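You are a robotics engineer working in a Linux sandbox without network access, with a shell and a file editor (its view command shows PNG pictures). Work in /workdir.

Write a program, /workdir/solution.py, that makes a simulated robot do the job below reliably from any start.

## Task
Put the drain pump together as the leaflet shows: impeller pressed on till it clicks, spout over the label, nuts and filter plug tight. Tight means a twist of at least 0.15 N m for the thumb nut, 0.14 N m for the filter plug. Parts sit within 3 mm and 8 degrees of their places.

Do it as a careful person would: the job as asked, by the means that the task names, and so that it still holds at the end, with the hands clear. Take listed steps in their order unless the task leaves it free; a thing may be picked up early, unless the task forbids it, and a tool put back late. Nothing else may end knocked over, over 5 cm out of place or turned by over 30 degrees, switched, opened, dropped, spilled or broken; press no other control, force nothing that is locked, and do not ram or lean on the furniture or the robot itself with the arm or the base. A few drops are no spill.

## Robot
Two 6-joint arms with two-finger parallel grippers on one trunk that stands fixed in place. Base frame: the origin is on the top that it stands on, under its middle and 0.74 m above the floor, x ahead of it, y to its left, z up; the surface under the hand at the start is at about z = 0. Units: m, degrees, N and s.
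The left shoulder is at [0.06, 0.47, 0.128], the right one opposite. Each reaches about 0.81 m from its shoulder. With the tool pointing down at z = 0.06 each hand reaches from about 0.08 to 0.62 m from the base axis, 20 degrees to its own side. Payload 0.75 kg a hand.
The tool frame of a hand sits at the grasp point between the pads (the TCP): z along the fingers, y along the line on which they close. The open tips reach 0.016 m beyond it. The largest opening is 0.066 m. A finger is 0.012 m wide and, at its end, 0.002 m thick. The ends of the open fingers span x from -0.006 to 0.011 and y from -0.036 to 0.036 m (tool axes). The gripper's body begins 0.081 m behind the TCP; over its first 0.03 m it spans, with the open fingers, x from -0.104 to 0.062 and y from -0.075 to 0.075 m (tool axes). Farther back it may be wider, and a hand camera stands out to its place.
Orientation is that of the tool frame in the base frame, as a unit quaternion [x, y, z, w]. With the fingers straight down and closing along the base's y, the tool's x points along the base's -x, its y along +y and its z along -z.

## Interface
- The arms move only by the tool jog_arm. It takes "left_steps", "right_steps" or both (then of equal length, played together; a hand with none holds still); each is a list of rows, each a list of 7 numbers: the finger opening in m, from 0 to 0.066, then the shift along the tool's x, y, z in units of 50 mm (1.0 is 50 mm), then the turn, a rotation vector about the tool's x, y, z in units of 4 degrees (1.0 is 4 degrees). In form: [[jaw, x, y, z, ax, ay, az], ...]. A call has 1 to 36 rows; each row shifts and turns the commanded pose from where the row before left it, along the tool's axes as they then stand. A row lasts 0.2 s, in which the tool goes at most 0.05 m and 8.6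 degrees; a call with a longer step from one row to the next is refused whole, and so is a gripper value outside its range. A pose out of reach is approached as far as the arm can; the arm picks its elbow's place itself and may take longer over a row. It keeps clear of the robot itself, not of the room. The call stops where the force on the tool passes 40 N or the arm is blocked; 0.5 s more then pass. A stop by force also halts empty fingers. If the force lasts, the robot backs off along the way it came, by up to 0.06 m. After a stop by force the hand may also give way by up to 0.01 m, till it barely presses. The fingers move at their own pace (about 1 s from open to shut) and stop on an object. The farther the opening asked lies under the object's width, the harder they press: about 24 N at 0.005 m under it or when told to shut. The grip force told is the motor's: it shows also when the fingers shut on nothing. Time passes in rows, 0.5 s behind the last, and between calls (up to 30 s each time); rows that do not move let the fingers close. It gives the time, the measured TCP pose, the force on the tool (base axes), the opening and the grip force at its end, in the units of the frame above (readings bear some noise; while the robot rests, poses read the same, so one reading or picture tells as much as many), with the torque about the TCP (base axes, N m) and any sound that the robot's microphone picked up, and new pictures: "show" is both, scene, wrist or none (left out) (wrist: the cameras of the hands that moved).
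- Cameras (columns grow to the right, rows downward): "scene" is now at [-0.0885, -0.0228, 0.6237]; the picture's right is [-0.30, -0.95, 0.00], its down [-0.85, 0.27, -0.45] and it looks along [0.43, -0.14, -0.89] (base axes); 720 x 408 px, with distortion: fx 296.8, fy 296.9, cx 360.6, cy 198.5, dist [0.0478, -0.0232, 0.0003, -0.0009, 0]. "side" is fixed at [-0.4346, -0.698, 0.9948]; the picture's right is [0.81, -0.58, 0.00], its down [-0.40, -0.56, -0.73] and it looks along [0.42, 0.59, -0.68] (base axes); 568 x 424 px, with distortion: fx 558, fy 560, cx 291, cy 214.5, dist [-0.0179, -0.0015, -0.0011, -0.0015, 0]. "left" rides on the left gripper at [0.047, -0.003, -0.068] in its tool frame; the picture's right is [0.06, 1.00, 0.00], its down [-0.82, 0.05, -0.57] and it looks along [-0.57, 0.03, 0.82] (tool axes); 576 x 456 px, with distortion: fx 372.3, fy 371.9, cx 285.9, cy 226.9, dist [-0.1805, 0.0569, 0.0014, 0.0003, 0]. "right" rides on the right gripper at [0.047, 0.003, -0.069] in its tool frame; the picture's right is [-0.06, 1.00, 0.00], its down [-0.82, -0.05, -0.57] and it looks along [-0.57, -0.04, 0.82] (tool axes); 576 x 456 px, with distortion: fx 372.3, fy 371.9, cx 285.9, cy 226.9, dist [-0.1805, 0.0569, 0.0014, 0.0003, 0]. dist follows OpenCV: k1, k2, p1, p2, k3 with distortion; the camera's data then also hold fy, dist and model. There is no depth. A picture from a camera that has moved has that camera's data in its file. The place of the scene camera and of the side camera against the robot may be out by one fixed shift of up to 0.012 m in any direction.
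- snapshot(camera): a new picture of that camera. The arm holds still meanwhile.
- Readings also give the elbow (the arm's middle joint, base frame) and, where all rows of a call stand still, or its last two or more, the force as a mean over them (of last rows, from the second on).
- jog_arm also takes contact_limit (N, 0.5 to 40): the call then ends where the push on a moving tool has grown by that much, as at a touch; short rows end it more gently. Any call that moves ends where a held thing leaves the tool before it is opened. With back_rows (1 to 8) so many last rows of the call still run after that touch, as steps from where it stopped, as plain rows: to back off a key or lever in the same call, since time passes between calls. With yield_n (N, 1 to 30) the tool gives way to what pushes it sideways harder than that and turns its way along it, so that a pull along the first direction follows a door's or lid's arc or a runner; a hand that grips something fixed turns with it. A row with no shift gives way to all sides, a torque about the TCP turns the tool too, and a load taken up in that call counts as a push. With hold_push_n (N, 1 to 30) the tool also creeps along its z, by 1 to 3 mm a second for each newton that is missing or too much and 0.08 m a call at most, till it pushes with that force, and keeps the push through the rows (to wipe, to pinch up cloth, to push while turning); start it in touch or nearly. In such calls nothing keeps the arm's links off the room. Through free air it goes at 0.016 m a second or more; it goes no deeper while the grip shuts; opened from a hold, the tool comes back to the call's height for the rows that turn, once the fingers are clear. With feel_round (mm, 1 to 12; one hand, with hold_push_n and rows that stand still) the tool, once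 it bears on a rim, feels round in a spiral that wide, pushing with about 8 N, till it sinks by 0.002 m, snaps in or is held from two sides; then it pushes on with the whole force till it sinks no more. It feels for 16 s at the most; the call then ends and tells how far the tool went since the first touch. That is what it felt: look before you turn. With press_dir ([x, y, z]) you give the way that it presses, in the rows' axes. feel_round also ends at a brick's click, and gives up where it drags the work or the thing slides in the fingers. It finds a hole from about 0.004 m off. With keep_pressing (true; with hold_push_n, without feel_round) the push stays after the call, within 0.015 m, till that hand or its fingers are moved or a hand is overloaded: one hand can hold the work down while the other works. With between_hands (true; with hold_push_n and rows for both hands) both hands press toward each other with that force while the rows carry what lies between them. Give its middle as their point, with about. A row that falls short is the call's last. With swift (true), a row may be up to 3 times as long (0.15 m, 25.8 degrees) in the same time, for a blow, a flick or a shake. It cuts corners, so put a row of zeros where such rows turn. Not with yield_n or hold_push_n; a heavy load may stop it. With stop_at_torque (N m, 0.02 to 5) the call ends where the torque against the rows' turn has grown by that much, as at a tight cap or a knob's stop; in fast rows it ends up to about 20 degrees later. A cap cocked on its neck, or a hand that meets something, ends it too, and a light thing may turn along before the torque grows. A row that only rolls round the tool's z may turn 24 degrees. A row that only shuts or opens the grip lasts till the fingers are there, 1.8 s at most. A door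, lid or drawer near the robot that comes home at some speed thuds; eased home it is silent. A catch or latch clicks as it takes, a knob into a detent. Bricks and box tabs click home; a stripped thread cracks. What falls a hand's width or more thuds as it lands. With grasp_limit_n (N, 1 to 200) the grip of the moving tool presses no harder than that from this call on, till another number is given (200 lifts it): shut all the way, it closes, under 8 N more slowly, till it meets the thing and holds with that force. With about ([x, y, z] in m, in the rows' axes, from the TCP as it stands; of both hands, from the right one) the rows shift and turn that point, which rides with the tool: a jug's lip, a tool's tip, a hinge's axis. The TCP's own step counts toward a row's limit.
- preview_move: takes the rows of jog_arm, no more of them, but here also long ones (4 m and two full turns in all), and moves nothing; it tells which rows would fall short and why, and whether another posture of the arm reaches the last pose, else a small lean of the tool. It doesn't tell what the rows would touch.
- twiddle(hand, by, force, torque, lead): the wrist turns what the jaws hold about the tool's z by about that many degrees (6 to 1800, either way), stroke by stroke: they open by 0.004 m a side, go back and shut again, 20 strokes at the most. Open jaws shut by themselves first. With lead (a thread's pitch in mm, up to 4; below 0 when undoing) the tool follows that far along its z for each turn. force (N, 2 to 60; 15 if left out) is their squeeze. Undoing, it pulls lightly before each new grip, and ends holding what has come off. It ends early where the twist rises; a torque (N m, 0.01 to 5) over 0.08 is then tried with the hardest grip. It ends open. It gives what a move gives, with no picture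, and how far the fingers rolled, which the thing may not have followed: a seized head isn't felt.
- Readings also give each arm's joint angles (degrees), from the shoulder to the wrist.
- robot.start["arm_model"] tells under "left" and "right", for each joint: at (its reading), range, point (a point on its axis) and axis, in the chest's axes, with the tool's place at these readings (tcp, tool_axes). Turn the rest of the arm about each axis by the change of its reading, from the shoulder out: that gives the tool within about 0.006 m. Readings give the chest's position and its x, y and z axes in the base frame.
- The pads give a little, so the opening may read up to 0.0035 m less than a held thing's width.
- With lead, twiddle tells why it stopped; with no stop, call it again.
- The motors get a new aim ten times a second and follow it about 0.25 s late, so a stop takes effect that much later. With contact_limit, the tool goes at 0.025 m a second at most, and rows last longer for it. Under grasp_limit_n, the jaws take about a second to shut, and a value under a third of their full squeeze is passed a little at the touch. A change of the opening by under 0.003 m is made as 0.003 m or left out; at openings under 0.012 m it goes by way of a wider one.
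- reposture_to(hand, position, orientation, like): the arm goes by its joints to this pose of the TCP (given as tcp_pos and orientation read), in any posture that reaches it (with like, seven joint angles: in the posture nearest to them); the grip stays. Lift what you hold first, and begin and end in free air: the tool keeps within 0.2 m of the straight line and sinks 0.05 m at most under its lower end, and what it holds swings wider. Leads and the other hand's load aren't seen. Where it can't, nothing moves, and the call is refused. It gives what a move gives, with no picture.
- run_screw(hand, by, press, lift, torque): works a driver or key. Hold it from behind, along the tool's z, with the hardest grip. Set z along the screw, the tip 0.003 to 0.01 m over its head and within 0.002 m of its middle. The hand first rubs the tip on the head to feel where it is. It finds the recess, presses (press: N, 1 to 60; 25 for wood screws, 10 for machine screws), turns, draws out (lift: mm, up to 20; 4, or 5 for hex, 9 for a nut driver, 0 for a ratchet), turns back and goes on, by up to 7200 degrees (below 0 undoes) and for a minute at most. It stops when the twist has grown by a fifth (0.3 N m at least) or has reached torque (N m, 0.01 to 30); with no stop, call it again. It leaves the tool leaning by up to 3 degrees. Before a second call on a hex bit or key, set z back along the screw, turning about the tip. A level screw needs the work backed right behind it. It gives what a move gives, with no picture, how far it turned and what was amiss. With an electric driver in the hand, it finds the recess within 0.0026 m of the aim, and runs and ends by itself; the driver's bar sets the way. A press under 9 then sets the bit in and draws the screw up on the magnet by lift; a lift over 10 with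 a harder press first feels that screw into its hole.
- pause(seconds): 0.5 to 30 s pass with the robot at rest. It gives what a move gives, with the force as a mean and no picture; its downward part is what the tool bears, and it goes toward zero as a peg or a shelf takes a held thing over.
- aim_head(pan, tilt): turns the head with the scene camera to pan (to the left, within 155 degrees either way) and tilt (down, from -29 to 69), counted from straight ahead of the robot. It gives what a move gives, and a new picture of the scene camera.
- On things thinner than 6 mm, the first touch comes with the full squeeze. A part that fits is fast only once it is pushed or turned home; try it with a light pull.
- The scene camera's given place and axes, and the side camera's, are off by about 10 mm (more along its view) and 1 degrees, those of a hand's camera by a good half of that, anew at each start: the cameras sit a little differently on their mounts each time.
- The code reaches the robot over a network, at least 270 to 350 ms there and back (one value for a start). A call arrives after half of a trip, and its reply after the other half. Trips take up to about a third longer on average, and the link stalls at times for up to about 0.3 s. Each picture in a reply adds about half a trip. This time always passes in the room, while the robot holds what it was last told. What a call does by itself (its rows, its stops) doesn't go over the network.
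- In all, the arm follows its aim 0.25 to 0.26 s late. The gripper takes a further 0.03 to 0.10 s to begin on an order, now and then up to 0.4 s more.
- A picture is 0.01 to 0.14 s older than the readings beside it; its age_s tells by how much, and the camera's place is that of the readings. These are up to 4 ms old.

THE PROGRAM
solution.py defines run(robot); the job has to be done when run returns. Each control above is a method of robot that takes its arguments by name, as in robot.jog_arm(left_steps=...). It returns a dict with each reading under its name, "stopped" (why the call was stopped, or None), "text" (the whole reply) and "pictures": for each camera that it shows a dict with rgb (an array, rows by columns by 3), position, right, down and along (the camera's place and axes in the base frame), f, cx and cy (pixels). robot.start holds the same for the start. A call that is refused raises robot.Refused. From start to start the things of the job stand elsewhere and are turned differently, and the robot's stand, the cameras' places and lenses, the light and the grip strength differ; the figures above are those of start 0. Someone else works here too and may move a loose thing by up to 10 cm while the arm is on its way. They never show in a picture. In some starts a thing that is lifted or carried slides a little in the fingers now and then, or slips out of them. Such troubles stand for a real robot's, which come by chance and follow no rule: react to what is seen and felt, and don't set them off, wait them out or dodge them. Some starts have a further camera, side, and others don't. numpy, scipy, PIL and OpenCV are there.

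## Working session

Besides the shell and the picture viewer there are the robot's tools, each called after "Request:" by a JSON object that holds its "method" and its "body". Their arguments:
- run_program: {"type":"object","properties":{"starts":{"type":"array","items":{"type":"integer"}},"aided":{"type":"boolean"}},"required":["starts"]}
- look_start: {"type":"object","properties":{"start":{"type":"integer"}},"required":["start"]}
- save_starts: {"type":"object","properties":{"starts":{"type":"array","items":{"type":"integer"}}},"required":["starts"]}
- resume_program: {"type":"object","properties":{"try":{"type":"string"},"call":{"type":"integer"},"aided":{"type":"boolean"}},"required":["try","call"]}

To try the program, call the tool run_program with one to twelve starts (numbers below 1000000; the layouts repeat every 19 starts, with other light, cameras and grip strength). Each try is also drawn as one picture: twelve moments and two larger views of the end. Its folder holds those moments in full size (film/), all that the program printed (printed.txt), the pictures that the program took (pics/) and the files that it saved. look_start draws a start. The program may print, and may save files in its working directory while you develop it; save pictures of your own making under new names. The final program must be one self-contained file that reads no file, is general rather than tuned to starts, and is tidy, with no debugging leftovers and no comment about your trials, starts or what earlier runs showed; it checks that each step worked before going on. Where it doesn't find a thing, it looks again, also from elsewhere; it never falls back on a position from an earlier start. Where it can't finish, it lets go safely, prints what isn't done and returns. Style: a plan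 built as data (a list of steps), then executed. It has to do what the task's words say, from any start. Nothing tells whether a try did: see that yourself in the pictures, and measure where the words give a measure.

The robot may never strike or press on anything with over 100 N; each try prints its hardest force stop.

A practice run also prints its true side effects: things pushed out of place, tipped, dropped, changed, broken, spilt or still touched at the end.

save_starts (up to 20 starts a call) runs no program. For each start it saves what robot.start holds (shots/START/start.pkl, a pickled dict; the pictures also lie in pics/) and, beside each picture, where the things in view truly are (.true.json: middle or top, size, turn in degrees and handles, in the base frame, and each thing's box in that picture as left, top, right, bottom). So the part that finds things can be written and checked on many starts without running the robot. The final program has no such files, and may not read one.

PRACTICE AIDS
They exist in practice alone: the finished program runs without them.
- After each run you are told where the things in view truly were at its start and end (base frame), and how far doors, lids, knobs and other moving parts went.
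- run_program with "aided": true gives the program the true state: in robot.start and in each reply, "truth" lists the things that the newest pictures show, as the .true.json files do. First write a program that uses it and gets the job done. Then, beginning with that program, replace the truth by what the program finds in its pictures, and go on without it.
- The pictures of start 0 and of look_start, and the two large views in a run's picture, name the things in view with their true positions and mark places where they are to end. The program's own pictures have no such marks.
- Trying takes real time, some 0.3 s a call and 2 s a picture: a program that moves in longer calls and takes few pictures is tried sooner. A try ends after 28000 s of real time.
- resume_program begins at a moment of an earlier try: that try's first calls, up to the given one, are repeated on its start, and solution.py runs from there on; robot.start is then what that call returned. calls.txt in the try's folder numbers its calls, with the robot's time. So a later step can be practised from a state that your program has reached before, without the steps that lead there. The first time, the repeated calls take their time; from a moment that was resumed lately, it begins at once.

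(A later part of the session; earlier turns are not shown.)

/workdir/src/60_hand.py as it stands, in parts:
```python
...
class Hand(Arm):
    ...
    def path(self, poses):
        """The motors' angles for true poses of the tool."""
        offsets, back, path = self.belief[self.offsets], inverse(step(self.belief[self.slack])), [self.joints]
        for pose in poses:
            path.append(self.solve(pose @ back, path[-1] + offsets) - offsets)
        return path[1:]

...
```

Request:
{"method": "run_program", "body": {"starts": [207,208,209,210,211,212,213,214,215,216,217,218]}}

```text
start 207: the program ran to its end; ended at 2289 s after 1360 calls; force stops 0; side effects: none; picture: runs/047_start207/film.png
truly, at the start (base frame, m): pump motor middle [0.226, 0.037, 0.044], turned -102.0 degrees; rotor middle [0.33, 0.2, 0.041], turned -90.0 degrees; bearing plate middle [0.23, 0.31, 0.018], turned -90.0 degrees; shaft seal middle [0.23, 0.25, 0.016], turned -90.0 degrees; gasket ring middle [0.33, 0.295, 0.022], turned -90.0 degrees; pump housing middle [0.33, -0.213, 0.044], turned -92.0 degrees; impeller middle [0.23, 0.19, 0.018], turned -90.0 degrees; thumb nut middle [0.229, -0.19, 0.019], turned -2.0 degrees; thumb nut middle [0.227, -0.245, 0.019], turned -2.0 degrees; filter plug middle [0.236, -0.125, 0.036], turned -2.0 degrees; pump leaflet middle [0.504, 0.401, 0.133], turned -89.0 degrees; rotor board middle [0.28, 0.25, 0.012], turned -90.0 degrees; housing board middle [0.284, -0.182, 0.021], turned -92.0 degrees
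truly, at the end (base frame, m): pump motor middle [0.226, 0.036, 0.044], turned -110.0 degrees; rotor middle [0.226, 0.036, 0.056], turned -115.0 degrees; bearing plate middle [0.225, 0.037, 0.063], turned -109.0 degrees; shaft seal middle [0.226, 0.037, 0.074], turned -114.0 degrees; gasket ring middle [0.225, 0.038, 0.059], turned 158.0 degrees; pump housing middle [0.216, 0.041, 0.095], turned -111.0 degrees; impeller middle [0.226, 0.036, 0.085], turned -160.0 degrees; thumb nut middle [0.21, -0.008, 0.076], turned 26.0 degrees; thumb nut middle [0.242, 0.08, 0.076], turned 147.0 degrees; filter plug middle [0.227, 0.037, 0.123], turned 10.0 degrees; rotor board middle [0.28, 0.25, 0.012], turned -90.0 degrees; housing board middle [0.284, -0.182, 0.021], turned -92.0 degrees; pump leaflet middle [0.504, 0.401, 0.133], turned -89.0 degrees
put the bearing plate on: the bearing plate is not where it was
The pump is put together.

start 208: the program ran to its end; ended at 2355 s after 1313 calls; force stops 0; side effects: none; picture: runs/047_start208/film.png
truly, at the start (base frame, m): pump motor middle [0.142, 0.051, 0.044], turned -89.0 degrees; rotor middle [0.174, 0.198, 0.041], turned -93.0 degrees; bearing plate middle [0.079, 0.312, 0.018], turned -93.0 degrees; shaft seal middle [0.076, 0.252, 0.016], turned -93.0 degrees; gasket ring middle [0.178, 0.293, 0.022], turned -93.0 degrees; pump housing middle [0.187, -0.223, 0.044], turned -100.0 degrees; impeller middle [0.073, 0.192, 0.018], turned -93.0 degrees; thumb nut middle [0.09, -0.185, 0.019], turned -10.0 degrees; thumb nut middle [0.08, -0.239, 0.019], turned -10.0 degrees; filter plug middle [0.107, -0.122, 0.036], turned -10.0 degrees; pump leaflet middle [0.348, 0.345, 0.133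], turned -89.0 degrees; rotor board middle [0.126, 0.25, 0.012], turned -93.0 degrees; housing board middle [0.146, -0.185, 0.021], turned -100.0 degrees
truly, at the end (base frame, m): pump motor middle [0.143, 0.046, 0.044], turned -91.0 degrees; rotor middle [0.143, 0.045, 0.056], turned -93.0 degrees; bearing plate middle [0.143, 0.046, 0.063], turned -69.0 degrees; shaft seal middle [0.143, 0.046, 0.074], turned -105.0 degrees; gasket ring middle [0.144, 0.047, 0.059], turned 179.0 degrees; pump housing middle [0.131, 0.048, 0.095], turned -92.0 degrees; impeller middle [0.143, 0.045, 0.085], turned -141.0 degrees; thumb nut middle [0.142, -0.001, 0.077], turned 40.0 degrees; thumb nut middle [0.144, 0.093, 0.076], turned -145.0 degrees; filter plug middle [0.142, 0.048, 0.123], turned 40.0 degrees; pump leaflet middle [0.348, 0.345, 0.133], turned -89.0 degrees; rotor board middle [0.126, 0.25, 0.012], turned -93.0 degrees; housing board middle [0.146, -0.186, 0.021], turned -100.0 degrees
The pump is put together.

start 209: the program ran to its end; ended at 2096 s after 1242 calls; force stops 0; side effects: none; picture: runs/047_start209/film.png
truly, at the start (base frame, m): pump motor middle [0.19, -0.032, 0.044], turned -101.0 degrees; rotor middle [0.23, 0.15, 0.041], turned -90.0 degrees; bearing plate middle [0.13, 0.26, 0.018], turned -90.0 degrees; shaft seal middle [0.13, 0.2, 0.016], turned -90.0 degrees; gasket ring middle [0.23, 0.245, 0.022], turned -90.0 degrees; pump housing middle [0.227, -0.27, 0.044], turned -90.0 degrees; impeller middle [0.13, 0.14, 0.018], turned -90.0 degrees; thumb nut middle [0.125, -0.25, 0.019], turned 0.0 degrees; thumb nut middle [0.125, -0.305, 0.019], turned 0.0 degrees; filter plug middle [0.13,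 -0.185, 0.036], turned 0.0 degrees; pump leaflet middle [0.403, 0.309, 0.133], turned -89.0 degrees; rotor board middle [0.18, 0.2, 0.012], turned -90.0 degrees; housing board middle [0.18, -0.24, 0.021], turned -90.0 degrees
truly, at the end (base frame, m): pump motor middle [0.186, -0.031, 0.044], turned -107.0 degrees; rotor middle [0.186, -0.032, 0.056], turned -109.0 degrees; bearing plate middle [0.186, -0.032, 0.063], turned -106.0 degrees; shaft seal middle [0.185, -0.032, 0.074], turned -110.0 degrees; gasket ring middle [0.186, -0.03, 0.059], turned 163.0 degrees; pump housing middle [0.177, -0.027, 0.095], turned -107.0 degrees; impeller middle [0.186, -0.032, 0.085], turned -154.0 degrees; thumb nut middle [0.173, -0.076, 0.076], turned 72.0 degrees; thumb nut middle [0.2, 0.013, 0.076], turned -161.0 degrees; filter plug middle [0.187, -0.031, 0.123], turned 28.0 degrees; pump leaflet middle [0.403, 0.309, 0.133], turned -89.0 degrees; housing board middle [0.18, -0.24, 0.021], turned -90.0 degrees; rotor board middle [0.18, 0.2, 0.012], turned -90.0 degrees
The pump is put together.

start 210: the program ran to its end; ended at 2325 s after 1327 calls; force stops 0; side effects: none; picture: runs/047_start210/film.png
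truly, at the start (base frame, m): pump motor middle [0.127, 0.025, 0.044], turned -101.0 degrees; rotor middle [0.18, 0.2, 0.041], turned -90.0 degrees; bearing plate middle [0.08, 0.31, 0.018], turned -90.0 degrees; shaft seal middle [0.08, 0.25, 0.016], turned -90.0 degrees; gasket ring middle [0.18, 0.295, 0.022], turned -90.0 degrees; pump housing middle [0.188, -0.223, 0.044], turned -92.0 degrees; impeller middle [0.08, 0.19, 0.018], turned -90.0 degrees; thumb nut middle [0.087, -0.199, 0.019], turned -2.0 degrees; thumb nut middle [0.085, -0.254, 0.019], turned -2.0 degrees; filter plug middle [0.094, -0.134, 0.036], turned -2.0 degrees; pump leaflet middle [0.387, 0.336, 0.133], turned -93.0 degrees; rotor board middle [0.13, 0.25, 0.012], turned -90.0 degrees; housing board middle [0.142, -0.191, 0.021], turned -92.0 degrees
truly, at the end (base frame, m): pump motor middle [0.126, 0.024, 0.044], turned -104.0 degrees; rotor middle [0.127, 0.024, 0.056], turned -102.0 degrees; bearing plate middle [0.126, 0.024, 0.063], turned -107.0 degrees; shaft seal middle [0.126, 0.023, 0.074], turned -99.0 degrees; gasket ring middle [0.125, 0.024, 0.059], turned 173.0 degrees; pump housing middle [0.116, 0.027, 0.095], turned -104.0 degrees; impeller middle [0.127, 0.023, 0.085], turned -147.0 degrees; thumb nut middle [0.138, 0.07, 0.076], turned 164.0 degrees; thumb nut middle [0.115, -0.021, 0.076], turned 82.0 degrees; filter plug middle [0.126, 0.024, 0.123], turned 17.0 degrees; pump leaflet middle [0.387, 0.336, 0.133], turned -93.0 degrees; rotor board middle [0.13, 0.25, 0.012], turned -90.0 degrees; housing board middle [0.142, -0.191, 0.021], turned -92.0 degrees
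The pump is put together.

start 211: the program ran to its end; ended at 2360 s after 1329 calls; force stops 0; side effects: none; picture: runs/047_start211/film.png
truly, at the start (base frame, m): pump motor middle [0.13, 0.036, 0.044], turned -94.0 degrees; rotor middle [0.18, 0.2, 0.041], turned -90.0 degrees; bearing plate middle [0.08, 0.31, 0.018], turned -90.0 degrees; shaft seal middle [0.08, 0.25, 0.016], turned -90.0 degrees; gasket ring middle [0.18, 0.295, 0.022], turned -90.0 degrees; pump housing middle [0.186, -0.224, 0.044], turned -97.0 degrees; impeller middle [0.08, 0.19, 0.018], turned -90.0 degrees; thumb nut middle [0.087, -0.192, 0.019], turned -7.0 degrees; thumb nut middle [0.08, -0.246, 0.019], turned -7.0 degrees; filter plug middle [0.1, -0.128, 0.036], turned -7.0 degrees; pump leaflet middle [0.367, 0.316, 0.133], turned -96.0 degrees; rotor board middle [0.13, 0.25, 0.012], turned -90.0 degrees; housing board middle [0.143, -0.189, 0.021], turned -97.0 degrees
truly, at the end (base frame, m): pump motor middle [0.131, 0.037, 0.044], turned -97.0 degrees; rotor middle [0.13, 0.037, 0.056], turned -100.0 degrees; bearing plate middle [0.131, 0.036, 0.063], turned -73.0 degrees; shaft seal middle [0.13, 0.037, 0.074], turned -99.0 degrees; gasket ring middle [0.131, 0.038, 0.059], turned 173.0 degrees; pump housing middle [0.12, 0.039, 0.095], turned -98.0 degrees; impeller middle [0.13, 0.037, 0.085], turned -55.0 degrees; thumb nut middle [0.137, 0.084, 0.076], turned -152.0 degrees; thumb nut middle [0.125, -0.01, 0.076], turned 91.0 degrees; filter plug middle [0.131, 0.037, 0.123], turned 24.0 degrees; pump leaflet middle [0.367, 0.316, 0.133], turned -96.0 degrees; rotor board middle [0.13, 0.25, 0.012], turned -90.0 degrees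; housing board middle [0.143, -0.189, 0.021], turned -97.0 degrees
The pump is put together.

start 212: the program ran to its end; ended at 2215 s after 1272 calls; force stops 0; side effects: none; picture: runs/047_start212/film.png
truly, at the start (base frame, m): pump motor middle [0.241, 0.032, 0.044], turned -70.0 degrees; rotor middle [0.33, 0.2, 0.041], turned -90.0 degrees; bearing plate middle [0.23, 0.31, 0.018], turned -90.0 degrees; shaft seal middle [0.23, 0.25, 0.016], turned -90.0 degrees; gasket ring middle [0.33, 0.295, 0.022], turned -90.0 degrees; pump housing middle [0.339, -0.22, 0.044], turned -90.0 degrees; impeller middle [0.23, 0.19, 0.018], turned -90.0 degrees; thumb nut middle [0.237, -0.2, 0.019], turned 0.0 degrees; thumb nut middle [0.237, -0.255, 0.019], turned 0.0 degrees; filter plug middle [0.242, -0.135, 0.036], turned 0.0 degrees; housing board middle [0.292, -0.19, 0.021], turned -90.0 degrees; pump leaflet middle [0.496, 0.403, 0.133], turned -90.0 degrees; rotor board middle [0.28, 0.25, 0.012], turned -90.0 degrees
truly, at the end (base frame, m): pump motor middle [0.243, 0.03, 0.044], turned -72.0 degrees; rotor middle [0.243, 0.03, 0.056], turned -74.0 degrees; bearing plate middle [0.243, 0.03, 0.063], turned -72.0 degrees; shaft seal middle [0.243, 0.03, 0.074], turned -82.0 degrees; gasket ring middle [0.243, 0.031, 0.059], turned -162.0 degrees; pump housing middle [0.232, 0.026, 0.095], turned -72.0 degrees; impeller middle [0.243, 0.03, 0.085], turned -118.0 degrees; thumb nut middle [0.258, -0.015, 0.076], turned 116.0 degrees; thumb nut middle [0.228, 0.075, 0.076], turned -123.0 degrees; filter plug middle [0.243, 0.03, 0.123], turned 65.0 degrees; rotor board middle [0.28, 0.25, 0.012], turned -90.0 degrees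; housing board middle [0.292, -0.19, 0.021], turned -90.0 degrees; pump leaflet middle [0.496, 0.403, 0.133], turned -90.0 degrees
run the right nut down: the right nut is not where it was
The pump is put together.

start 213: the program ran to its end; ended at 2112 s after 1234 calls; force stops 0; side effects: none; picture: runs/047_start213/film.png
truly, at the start (base frame, m): pump motor middle [0.194, 0.039, 0.044], turned -72.0 degrees; rotor middle [0.28, 0.2, 0.041], turned -90.0 degrees; bearing plate middle [0.18, 0.31, 0.018], turned -90.0 degrees; shaft seal middle [0.18, 0.25, 0.016], turned -90.0 degrees; gasket ring middle [0.28, 0.295, 0.022], turned -90.0 degrees; pump housing middle [0.281, -0.215, 0.044], turned -91.0 degrees; impeller middle [0.18, 0.19, 0.018], turned -90.0 degrees; thumb nut middle [0.18, -0.193, 0.019], turned -1.0 degrees; thumb nut middle [0.179, -0.248, 0.019], turned -1.0 degrees; filter plug middle [0.186, -0.128, 0.036], turned -1.0 degrees; pump leaflet middle [0.464, 0.383, 0.133], turned -91.0 degrees; housing board middle [0.235, -0.184, 0.021], turned -91.0 degrees; rotor board middle [0.23, 0.25, 0.012], turned -90.0 degrees
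truly, at the end (base frame, m): pump motor middle [0.195, 0.039, 0.044], turned -73.0 degrees; rotor middle [0.195, 0.039, 0.056], turned -73.0 degrees; bearing plate middle [0.195, 0.039, 0.063], turned -72.0 degrees; shaft seal middle [0.194, 0.039, 0.074], turned -73.0 degrees; gasket ring middle [0.195, 0.04, 0.059], turned -163.0 degrees; pump housing middle [0.186, 0.035, 0.095], turned -73.0 degrees; impeller middle [0.195, 0.039, 0.085], turned -117.0 degrees; thumb nut middle [0.209, -0.006, 0.076], turned 58.0 degrees; thumb nut middle [0.181, 0.084, 0.076], turned -113.0 degrees; filter plug middle [0.196, 0.039, 0.123], turned 65.0 degrees; rotor board middle [0.23, 0.25, 0.012], turned -90.0 degrees; housing board middle [0.235, -0.184, 0.021], turned -91.0 degrees; pump leaflet middle [0.464, 0.383, 0.133], turned -91.0 degrees
The pump is put together.

start 214: the program ran to its end; ended at 2414 s after 1346 calls; force stops 0; side effects: none; picture: runs/047_start214/film.png
truly, at the start (base frame, m): pump motor middle [0.284, 0.02, 0.044], turned -97.0 degrees; rotor middle [0.33, 0.199, 0.041], turned -87.0 degrees; bearing plate middle [0.224, 0.304, 0.018], turned -87.0 degrees; shaft seal middle [0.227, 0.244, 0.016], turned -87.0 degrees; gasket ring middle [0.325, 0.294, 0.022], turned -87.0 degrees; pump housing middle [0.327, -0.22, 0.044], turned -90.0 degrees; impeller middle [0.23, 0.184, 0.018], turned -87.0 degrees; thumb nut middle [0.225, -0.2, 0.019], turned 0.0 degrees; thumb nut middle [0.225, -0.255, 0.019], turned 0.0 degrees; filter plug middle [0.23, -0.135, 0.036], turned 0.0 degrees; pump leaflet middle [0.508, 0.398, 0.133], turned -93.0 degrees; housing board middle [0.28, -0.19, 0.021], turned -90.0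 degrees; rotor board middle [0.277, 0.246, 0.012], turned -87.0 degrees
truly, at the end (base frame, m): pump motor middle [0.285, 0.02, 0.044], turned -100.0 degrees; rotor middle [0.285, 0.019, 0.056], turned -101.0 degrees; bearing plate middle [0.285, 0.02, 0.063], turned -99.0 degrees; shaft seal middle [0.284, 0.019, 0.074], turned -100.0 degrees; gasket ring middle [0.284, 0.02, 0.059], turned 175.0 degrees; pump housing middle [0.274, 0.022, 0.095], turned -100.0 degrees; impeller middle [0.285, 0.019, 0.085], turned -148.0 degrees; thumb nut middle [0.293, 0.066, 0.076], turned -115.0 degrees; thumb nut middle [0.276, -0.026, 0.077], turned 94.0 degrees; filter plug middle [0.285, 0.02, 0.123], turned 33.0 degrees; rotor board middle [0.277, 0.246, 0.012], turned -87.0 degrees; housing board middle [0.28, -0.19, 0.021], turned -90.0 degrees; pump leaflet middle [0.508, 0.398, 0.133], turned -93.0 degrees
run the right nut down: the right nut is not where it was
The pump is put together.

start 215: the program ran to its end; ended at 2213 s after 1268 calls; force stops 0; side effects: none; picture: runs/047_start215/film.png
truly, at the start (base frame, m): pump motor middle [0.138, 0.023, 0.044], turned -83.0 degrees; rotor middle [0.18, 0.2, 0.041], turned -90.0 degrees; bearing plate middle [0.08, 0.31, 0.018], turned -90.0 degrees; shaft seal middle [0.08, 0.25, 0.016], turned -90.0 degrees; gasket ring middle [0.18, 0.295, 0.022], turned -90.0 degrees; pump housing middle [0.194, -0.213, 0.044], turned -93.0 degrees; impeller middle [0.08, 0.19, 0.018], turned -90.0 degrees; thumb nut middle [0.093, -0.187, 0.019], turned -3.0 degrees; thumb nut middle [0.09, -0.242, 0.019], turned -3.0 degrees; filter plug middle [0.101, -0.123, 0.036], turned -3.0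 degrees; pump leaflet middle [0.364, 0.336, 0.133], turned -93.0 degrees; rotor board middle [0.13, 0.25, 0.012], turned -90.0 degrees; housing board middle [0.148, -0.18, 0.021], turned -93.0 degrees
truly, at the end (base frame, m): pump motor middle [0.139, 0.022, 0.044], turned -86.0 degrees; rotor middle [0.139, 0.022, 0.056], turned -91.0 degrees; bearing plate middle [0.139, 0.022, 0.063], turned -61.0 degrees; shaft seal middle [0.138, 0.023, 0.074], turned -86.0 degrees; gasket ring middle [0.138, 0.022, 0.059], turned 178.0 degrees; pump housing middle [0.127, 0.022, 0.095], turned -87.0 degrees; impeller middle [0.139, 0.022, 0.085], turned -131.0 degrees; thumb nut middle [0.136, 0.069, 0.076], turned -143.0 degrees; thumb nut middle [0.142, -0.025, 0.076], turned 102.0 degrees; filter plug middle [0.138, 0.023, 0.123], turned 48.0 degrees; pump leaflet middle [0.364, 0.336, 0.133], turned -93.0 degrees; rotor board middle [0.13, 0.25, 0.012], turned -90.0 degrees; housing board middle [0.148, -0.18, 0.021], turned -93.0 degrees
The pump is put together.

start 216: the program ran to its end; ended at 2395 s after 1334 calls; force stops 0; side effects: none; picture: runs/047_start216/film.png
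truly, at the start (base frame, m): pump motor middle [0.193, 0.0, 0.044], turned -96.0 degrees; rotor middle [0.23, 0.15, 0.041], turned -90.0 degrees; bearing plate middle [0.13, 0.26, 0.018], turned -90.0 degrees; shaft seal middle [0.13, 0.2, 0.016], turned -90.0 degrees; gasket ring middle [0.23, 0.245, 0.022], turned -90.0 degrees; pump housing middle [0.244, -0.261, 0.044], turned -86.0 degrees; impeller middle [0.13, 0.14, 0.018], turned -90.0 degrees; thumb nut middle [0.141, -0.248, 0.019], turned 4.0 degrees; thumb nut middle [0.145, -0.303, 0.019], turned 4.0 degrees; filter plug middle [0.141, -0.183, 0.036], turned 4.0 degrees; pump leaflet middle [0.407, 0.34, 0.133], turned -90.0 degrees; housing board middle [0.195, -0.235, 0.021], turned -86.0 degrees; rotor board middle [0.18, 0.2, 0.012], turned -90.0 degrees
truly, at the end (base frame, m): pump motor middle [0.193, 0.0, 0.044], turned -96.0 degrees; rotor middle [0.192, 0.0, 0.056], turned -96.0 degrees; bearing plate middle [0.192, 0.0, 0.063], turned -97.0 degrees; shaft seal middle [0.192, 0.0, 0.074], turned -97.0 degrees; gasket ring middle [0.192, -0.001, 0.059], turned 163.0 degrees; pump housing middle [0.182, 0.001, 0.095], turned -97.0 degrees; impeller middle [0.192, 0.0, 0.085], turned -141.0 degrees; thumb nut middle [0.187, -0.047, 0.077], turned 53.0 degrees; thumb nut middle [0.198, 0.047, 0.076], turned -144.0 degrees; filter plug middle [0.193, 0.0, 0.123], turned 26.0 degrees; pump leaflet middle [0.407, 0.34, 0.133], turned -90.0 degrees; housing board middle [0.195, -0.235, 0.021], turned -86.0 degrees; rotor board middle [0.18, 0.2, 0.012], turned -90.0 degrees
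The pump is put together.

start 217: the program ran to its end; ended at 2235 s after 1285 calls; force stops 0; side effects: none; picture: runs/047_start217/film.png
truly, at the start (base frame, m): pump motor middle [0.258, 0.023, 0.044], turned -80.0 degrees; rotor middle [0.328, 0.197, 0.041], turned -87.0 degrees; bearing plate middle [0.222, 0.301, 0.018], turned -87.0 degrees; shaft seal middle [0.225, 0.241, 0.016], turned -87.0 degrees; gasket ring middle [0.322, 0.292, 0.022], turned -87.0 degrees; pump housing middle [0.341, -0.217, 0.044], turned -86.0 degrees; impeller middle [0.228, 0.181, 0.018], turned -87.0 degrees; thumb nut middle [0.238, -0.204, 0.019], turned 4.0 degrees; thumb nut middle [0.241, -0.259, 0.019], turned 4.0 degrees; filter plug middle [0.238, -0.139, 0.036], turned 4.0 degrees; housing board middle [0.292, -0.19, 0.021], turned -86.0 degrees; rotor board middle [0.275, 0.244, 0.012], turned -87.0 degrees; pump leaflet middle [0.5, 0.397, 0.133], turned -89.0 degrees
truly, at the end (base frame, m): pump motor middle [0.259, 0.021, 0.044], turned -84.0 degrees; rotor middle [0.259, 0.02, 0.056], turned -88.0 degrees; bearing plate middle [0.259, 0.02, 0.063], turned -85.0 degrees; shaft seal middle [0.258, 0.021, 0.074], turned -84.0 degrees; gasket ring middle [0.259, 0.022, 0.059], turned -171.0 degrees; pump housing middle [0.249, 0.02, 0.095], turned -84.0 degrees; impeller middle [0.259, 0.02, 0.085], turned -132.0 degrees; thumb nut middle [0.265, -0.026, 0.076], turned 123.0 degrees; thumb nut middle [0.254, 0.067, 0.076], turned -50.0 degrees; filter plug middle [0.26, 0.022, 0.123], turned 50.0 degrees; rotor board middle [0.275, 0.244, 0.012], turned -87.0 degrees; housing board middle [0.292, -0.191, 0.021], turned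 -86.0 degrees; pump leaflet middle [0.5, 0.397, 0.133], turned -89.0 degrees
put the bearing plate on: the bearing plate is not where it was
The pump is put together.

start 218: the program ran to its end; ended at 2238 s after 1314 calls; force stops 0; side effects: none; picture: runs/047_start218/film.png
truly, at the start (base frame, m): pump motor middle [0.134, 0.025, 0.044], turned -106.0 degrees; rotor middle [0.18, 0.2, 0.041], turned -90.0 degrees; bearing plate middle [0.08, 0.31, 0.018], turned -90.0 degrees; shaft seal middle [0.08, 0.25, 0.016], turned -90.0 degrees; gasket ring middle [0.18, 0.295, 0.022], turned -90.0 degrees; pump housing middle [0.177, -0.22, 0.044], turned -90.0 degrees; impeller middle [0.08, 0.19, 0.018], turned -90.0 degrees; thumb nut middle [0.075, -0.2, 0.019], turned 0.0 degrees; thumb nut middle [0.075, -0.255, 0.019], turned 0.0 degrees; filter plug middle [0.08, -0.135, 0.036], turned 0.0 degrees; pump leaflet middle [0.365, 0.345, 0.133], turned -86.0 degrees; rotor board middle [0.13, 0.25, 0.012], turned -90.0 degrees; housing board middle [0.13, -0.19, 0.021], turned -90.0 degrees
truly, at the end (base frame, m): pump motor middle [0.138, 0.02, 0.044], turned -110.0 degrees; rotor middle [0.138, 0.02, 0.056], turned -105.0 degrees; bearing plate middle [0.138, 0.02, 0.063], turned -63.0 degrees; shaft seal middle [0.138, 0.02, 0.074], turned -105.0 degrees; gasket ring middle [0.138, 0.021, 0.059], turned 161.0 degrees; pump housing middle [0.126, 0.026, 0.095], turned -110.0 degrees; impeller middle [0.138, 0.02, 0.085], turned -148.0 degrees; thumb nut middle [0.122, -0.024, 0.076], turned 78.0 degrees; thumb nut middle [0.154, 0.065, 0.076], turned -162.0 degrees; filter plug middle [0.137, 0.022, 0.123], turned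 16.0 degrees; pump leaflet middle [0.365, 0.345, 0.133], turned -86.0 degrees; rotor board middle [0.13, 0.25, 0.012], turned -90.0 degrees; housing board middle [0.13, -0.19, 0.021], turned -90.0 degrees
The pump is put together.
```

View /workdir/runs/047_start207/film.png

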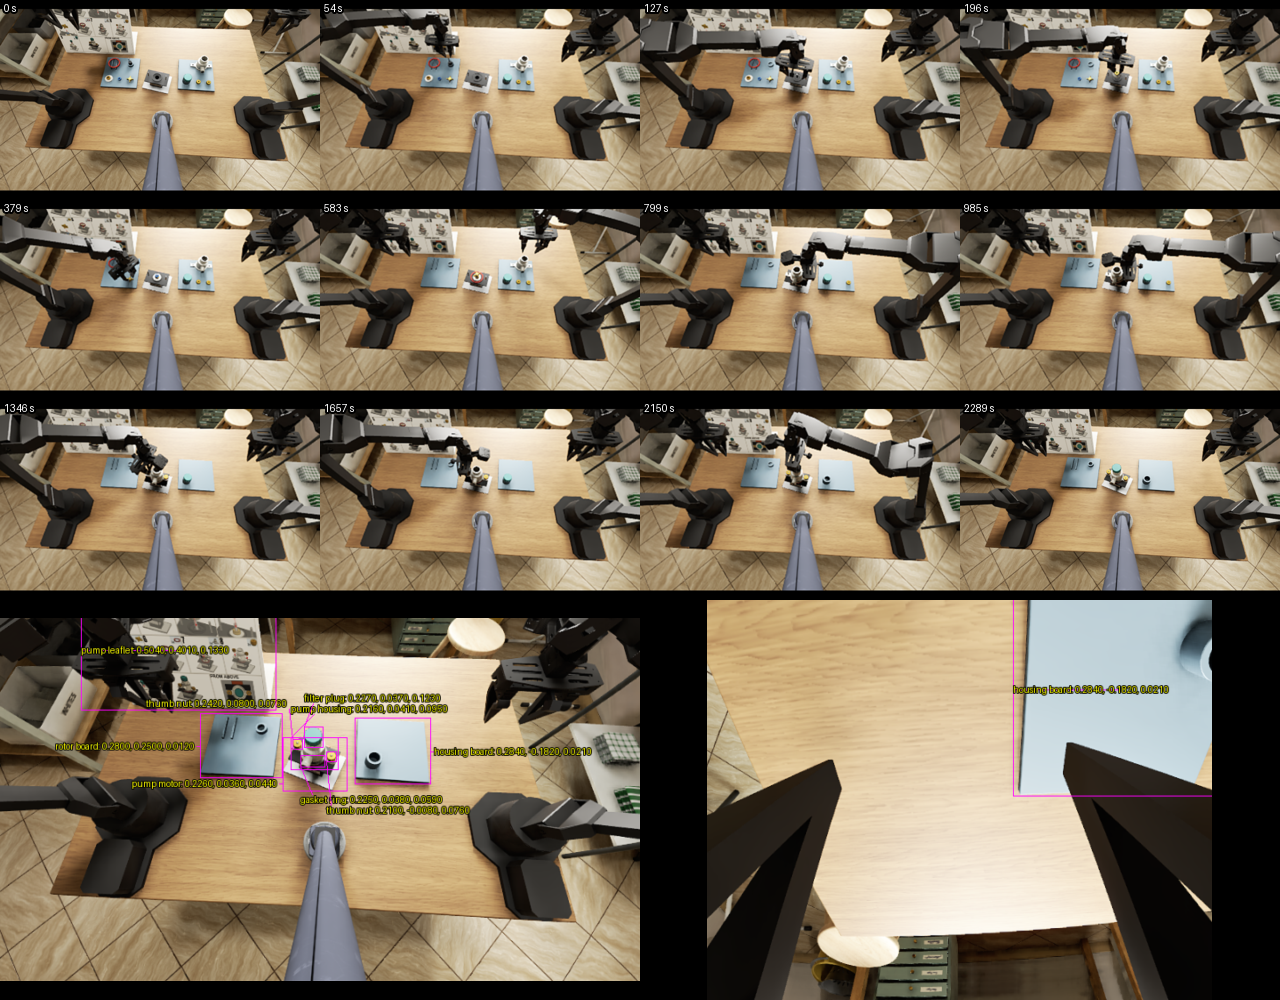

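```bash
cd /workdir; ls runs/047_start207 runs/047_start207/film; tail -25 runs/047_start207/calls.txt | cut -c1-220
```

```text
runs/047_start207:
calls.txt
film
film.png
pics
printed.txt
solution.py

runs/047_start207/film:
00_0s.png
01_54s.png
02_127s.png
03_196s.png
04_379s.png
05_583s.png
06_799s.png
07_985s.png
08_1346s.png
09_1657s.png
10_2150s.png
11_2289s.png
1336 2251.5 s jog_arm
1337 2252.9 s jog_arm
1338 2254.3 s jog_arm
1339 2255.7 s jog_arm
1340 2257.2 s jog_arm
1341 2258.6 s jog_arm
1342 2260.0 s jog_arm
1343 2261.4 s jog_arm
1344 2262.8 s jog_arm
1345 2264.2 s jog_arm
1346 2265.7 s jog_arm
1347 2267.1 s jog_arm
1348 2268.5 s jog_arm
1349 2269.9 s jog_arm
1350 2271.3 s jog_arm
1351 2272.8 s jog_arm
1352 2274.2 s jog_arm
1353 2275.6 s jog_arm
1354 2277.6 s jog_arm
1355 2278.8 s jog_arm
1356 2279.8 s jog_arm
1357 2281.9 s jog_arm
1358 2283.1 s jog_arm
1359 2287.3 s jog_arm
1360 2288.4 s reposture_to
```

```bash
cd /workdir && cat > dev/last.py <<'E'
import glob,cv2,numpy as np,sys,os
ims=[]
for d in sorted(glob.glob(f'/workdir/runs/{sys.argv[1]}_start*')):
    fs=sorted(glob.glob(d+'/pics/*.png'),key=lambda f:int(os.path.basename(f).split('_')[0]))
    im=cv2.resize(cv2.imread(fs[-int(sys.argv[2])])[::-1,::-1],(360,285));cv2.putText(im,d[-3:]+' '+os.path.basename(fs[-int(sys.argv[2])]),(4,16),0,.5,(0,255,255),1);ims.append(im)
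cv2.imwrite('/workdir/pics/last.png',np.vstack([np.hstack(ims[k:k+4]) for k in range(0,12,4)]))
E
python3 dev/last.py 047 3; ls runs/047_start207/pics | wc -l; df -h /workdir | tail -1
```

```text
324
/dev/vda        252G  8.1G   74G  10% /
```

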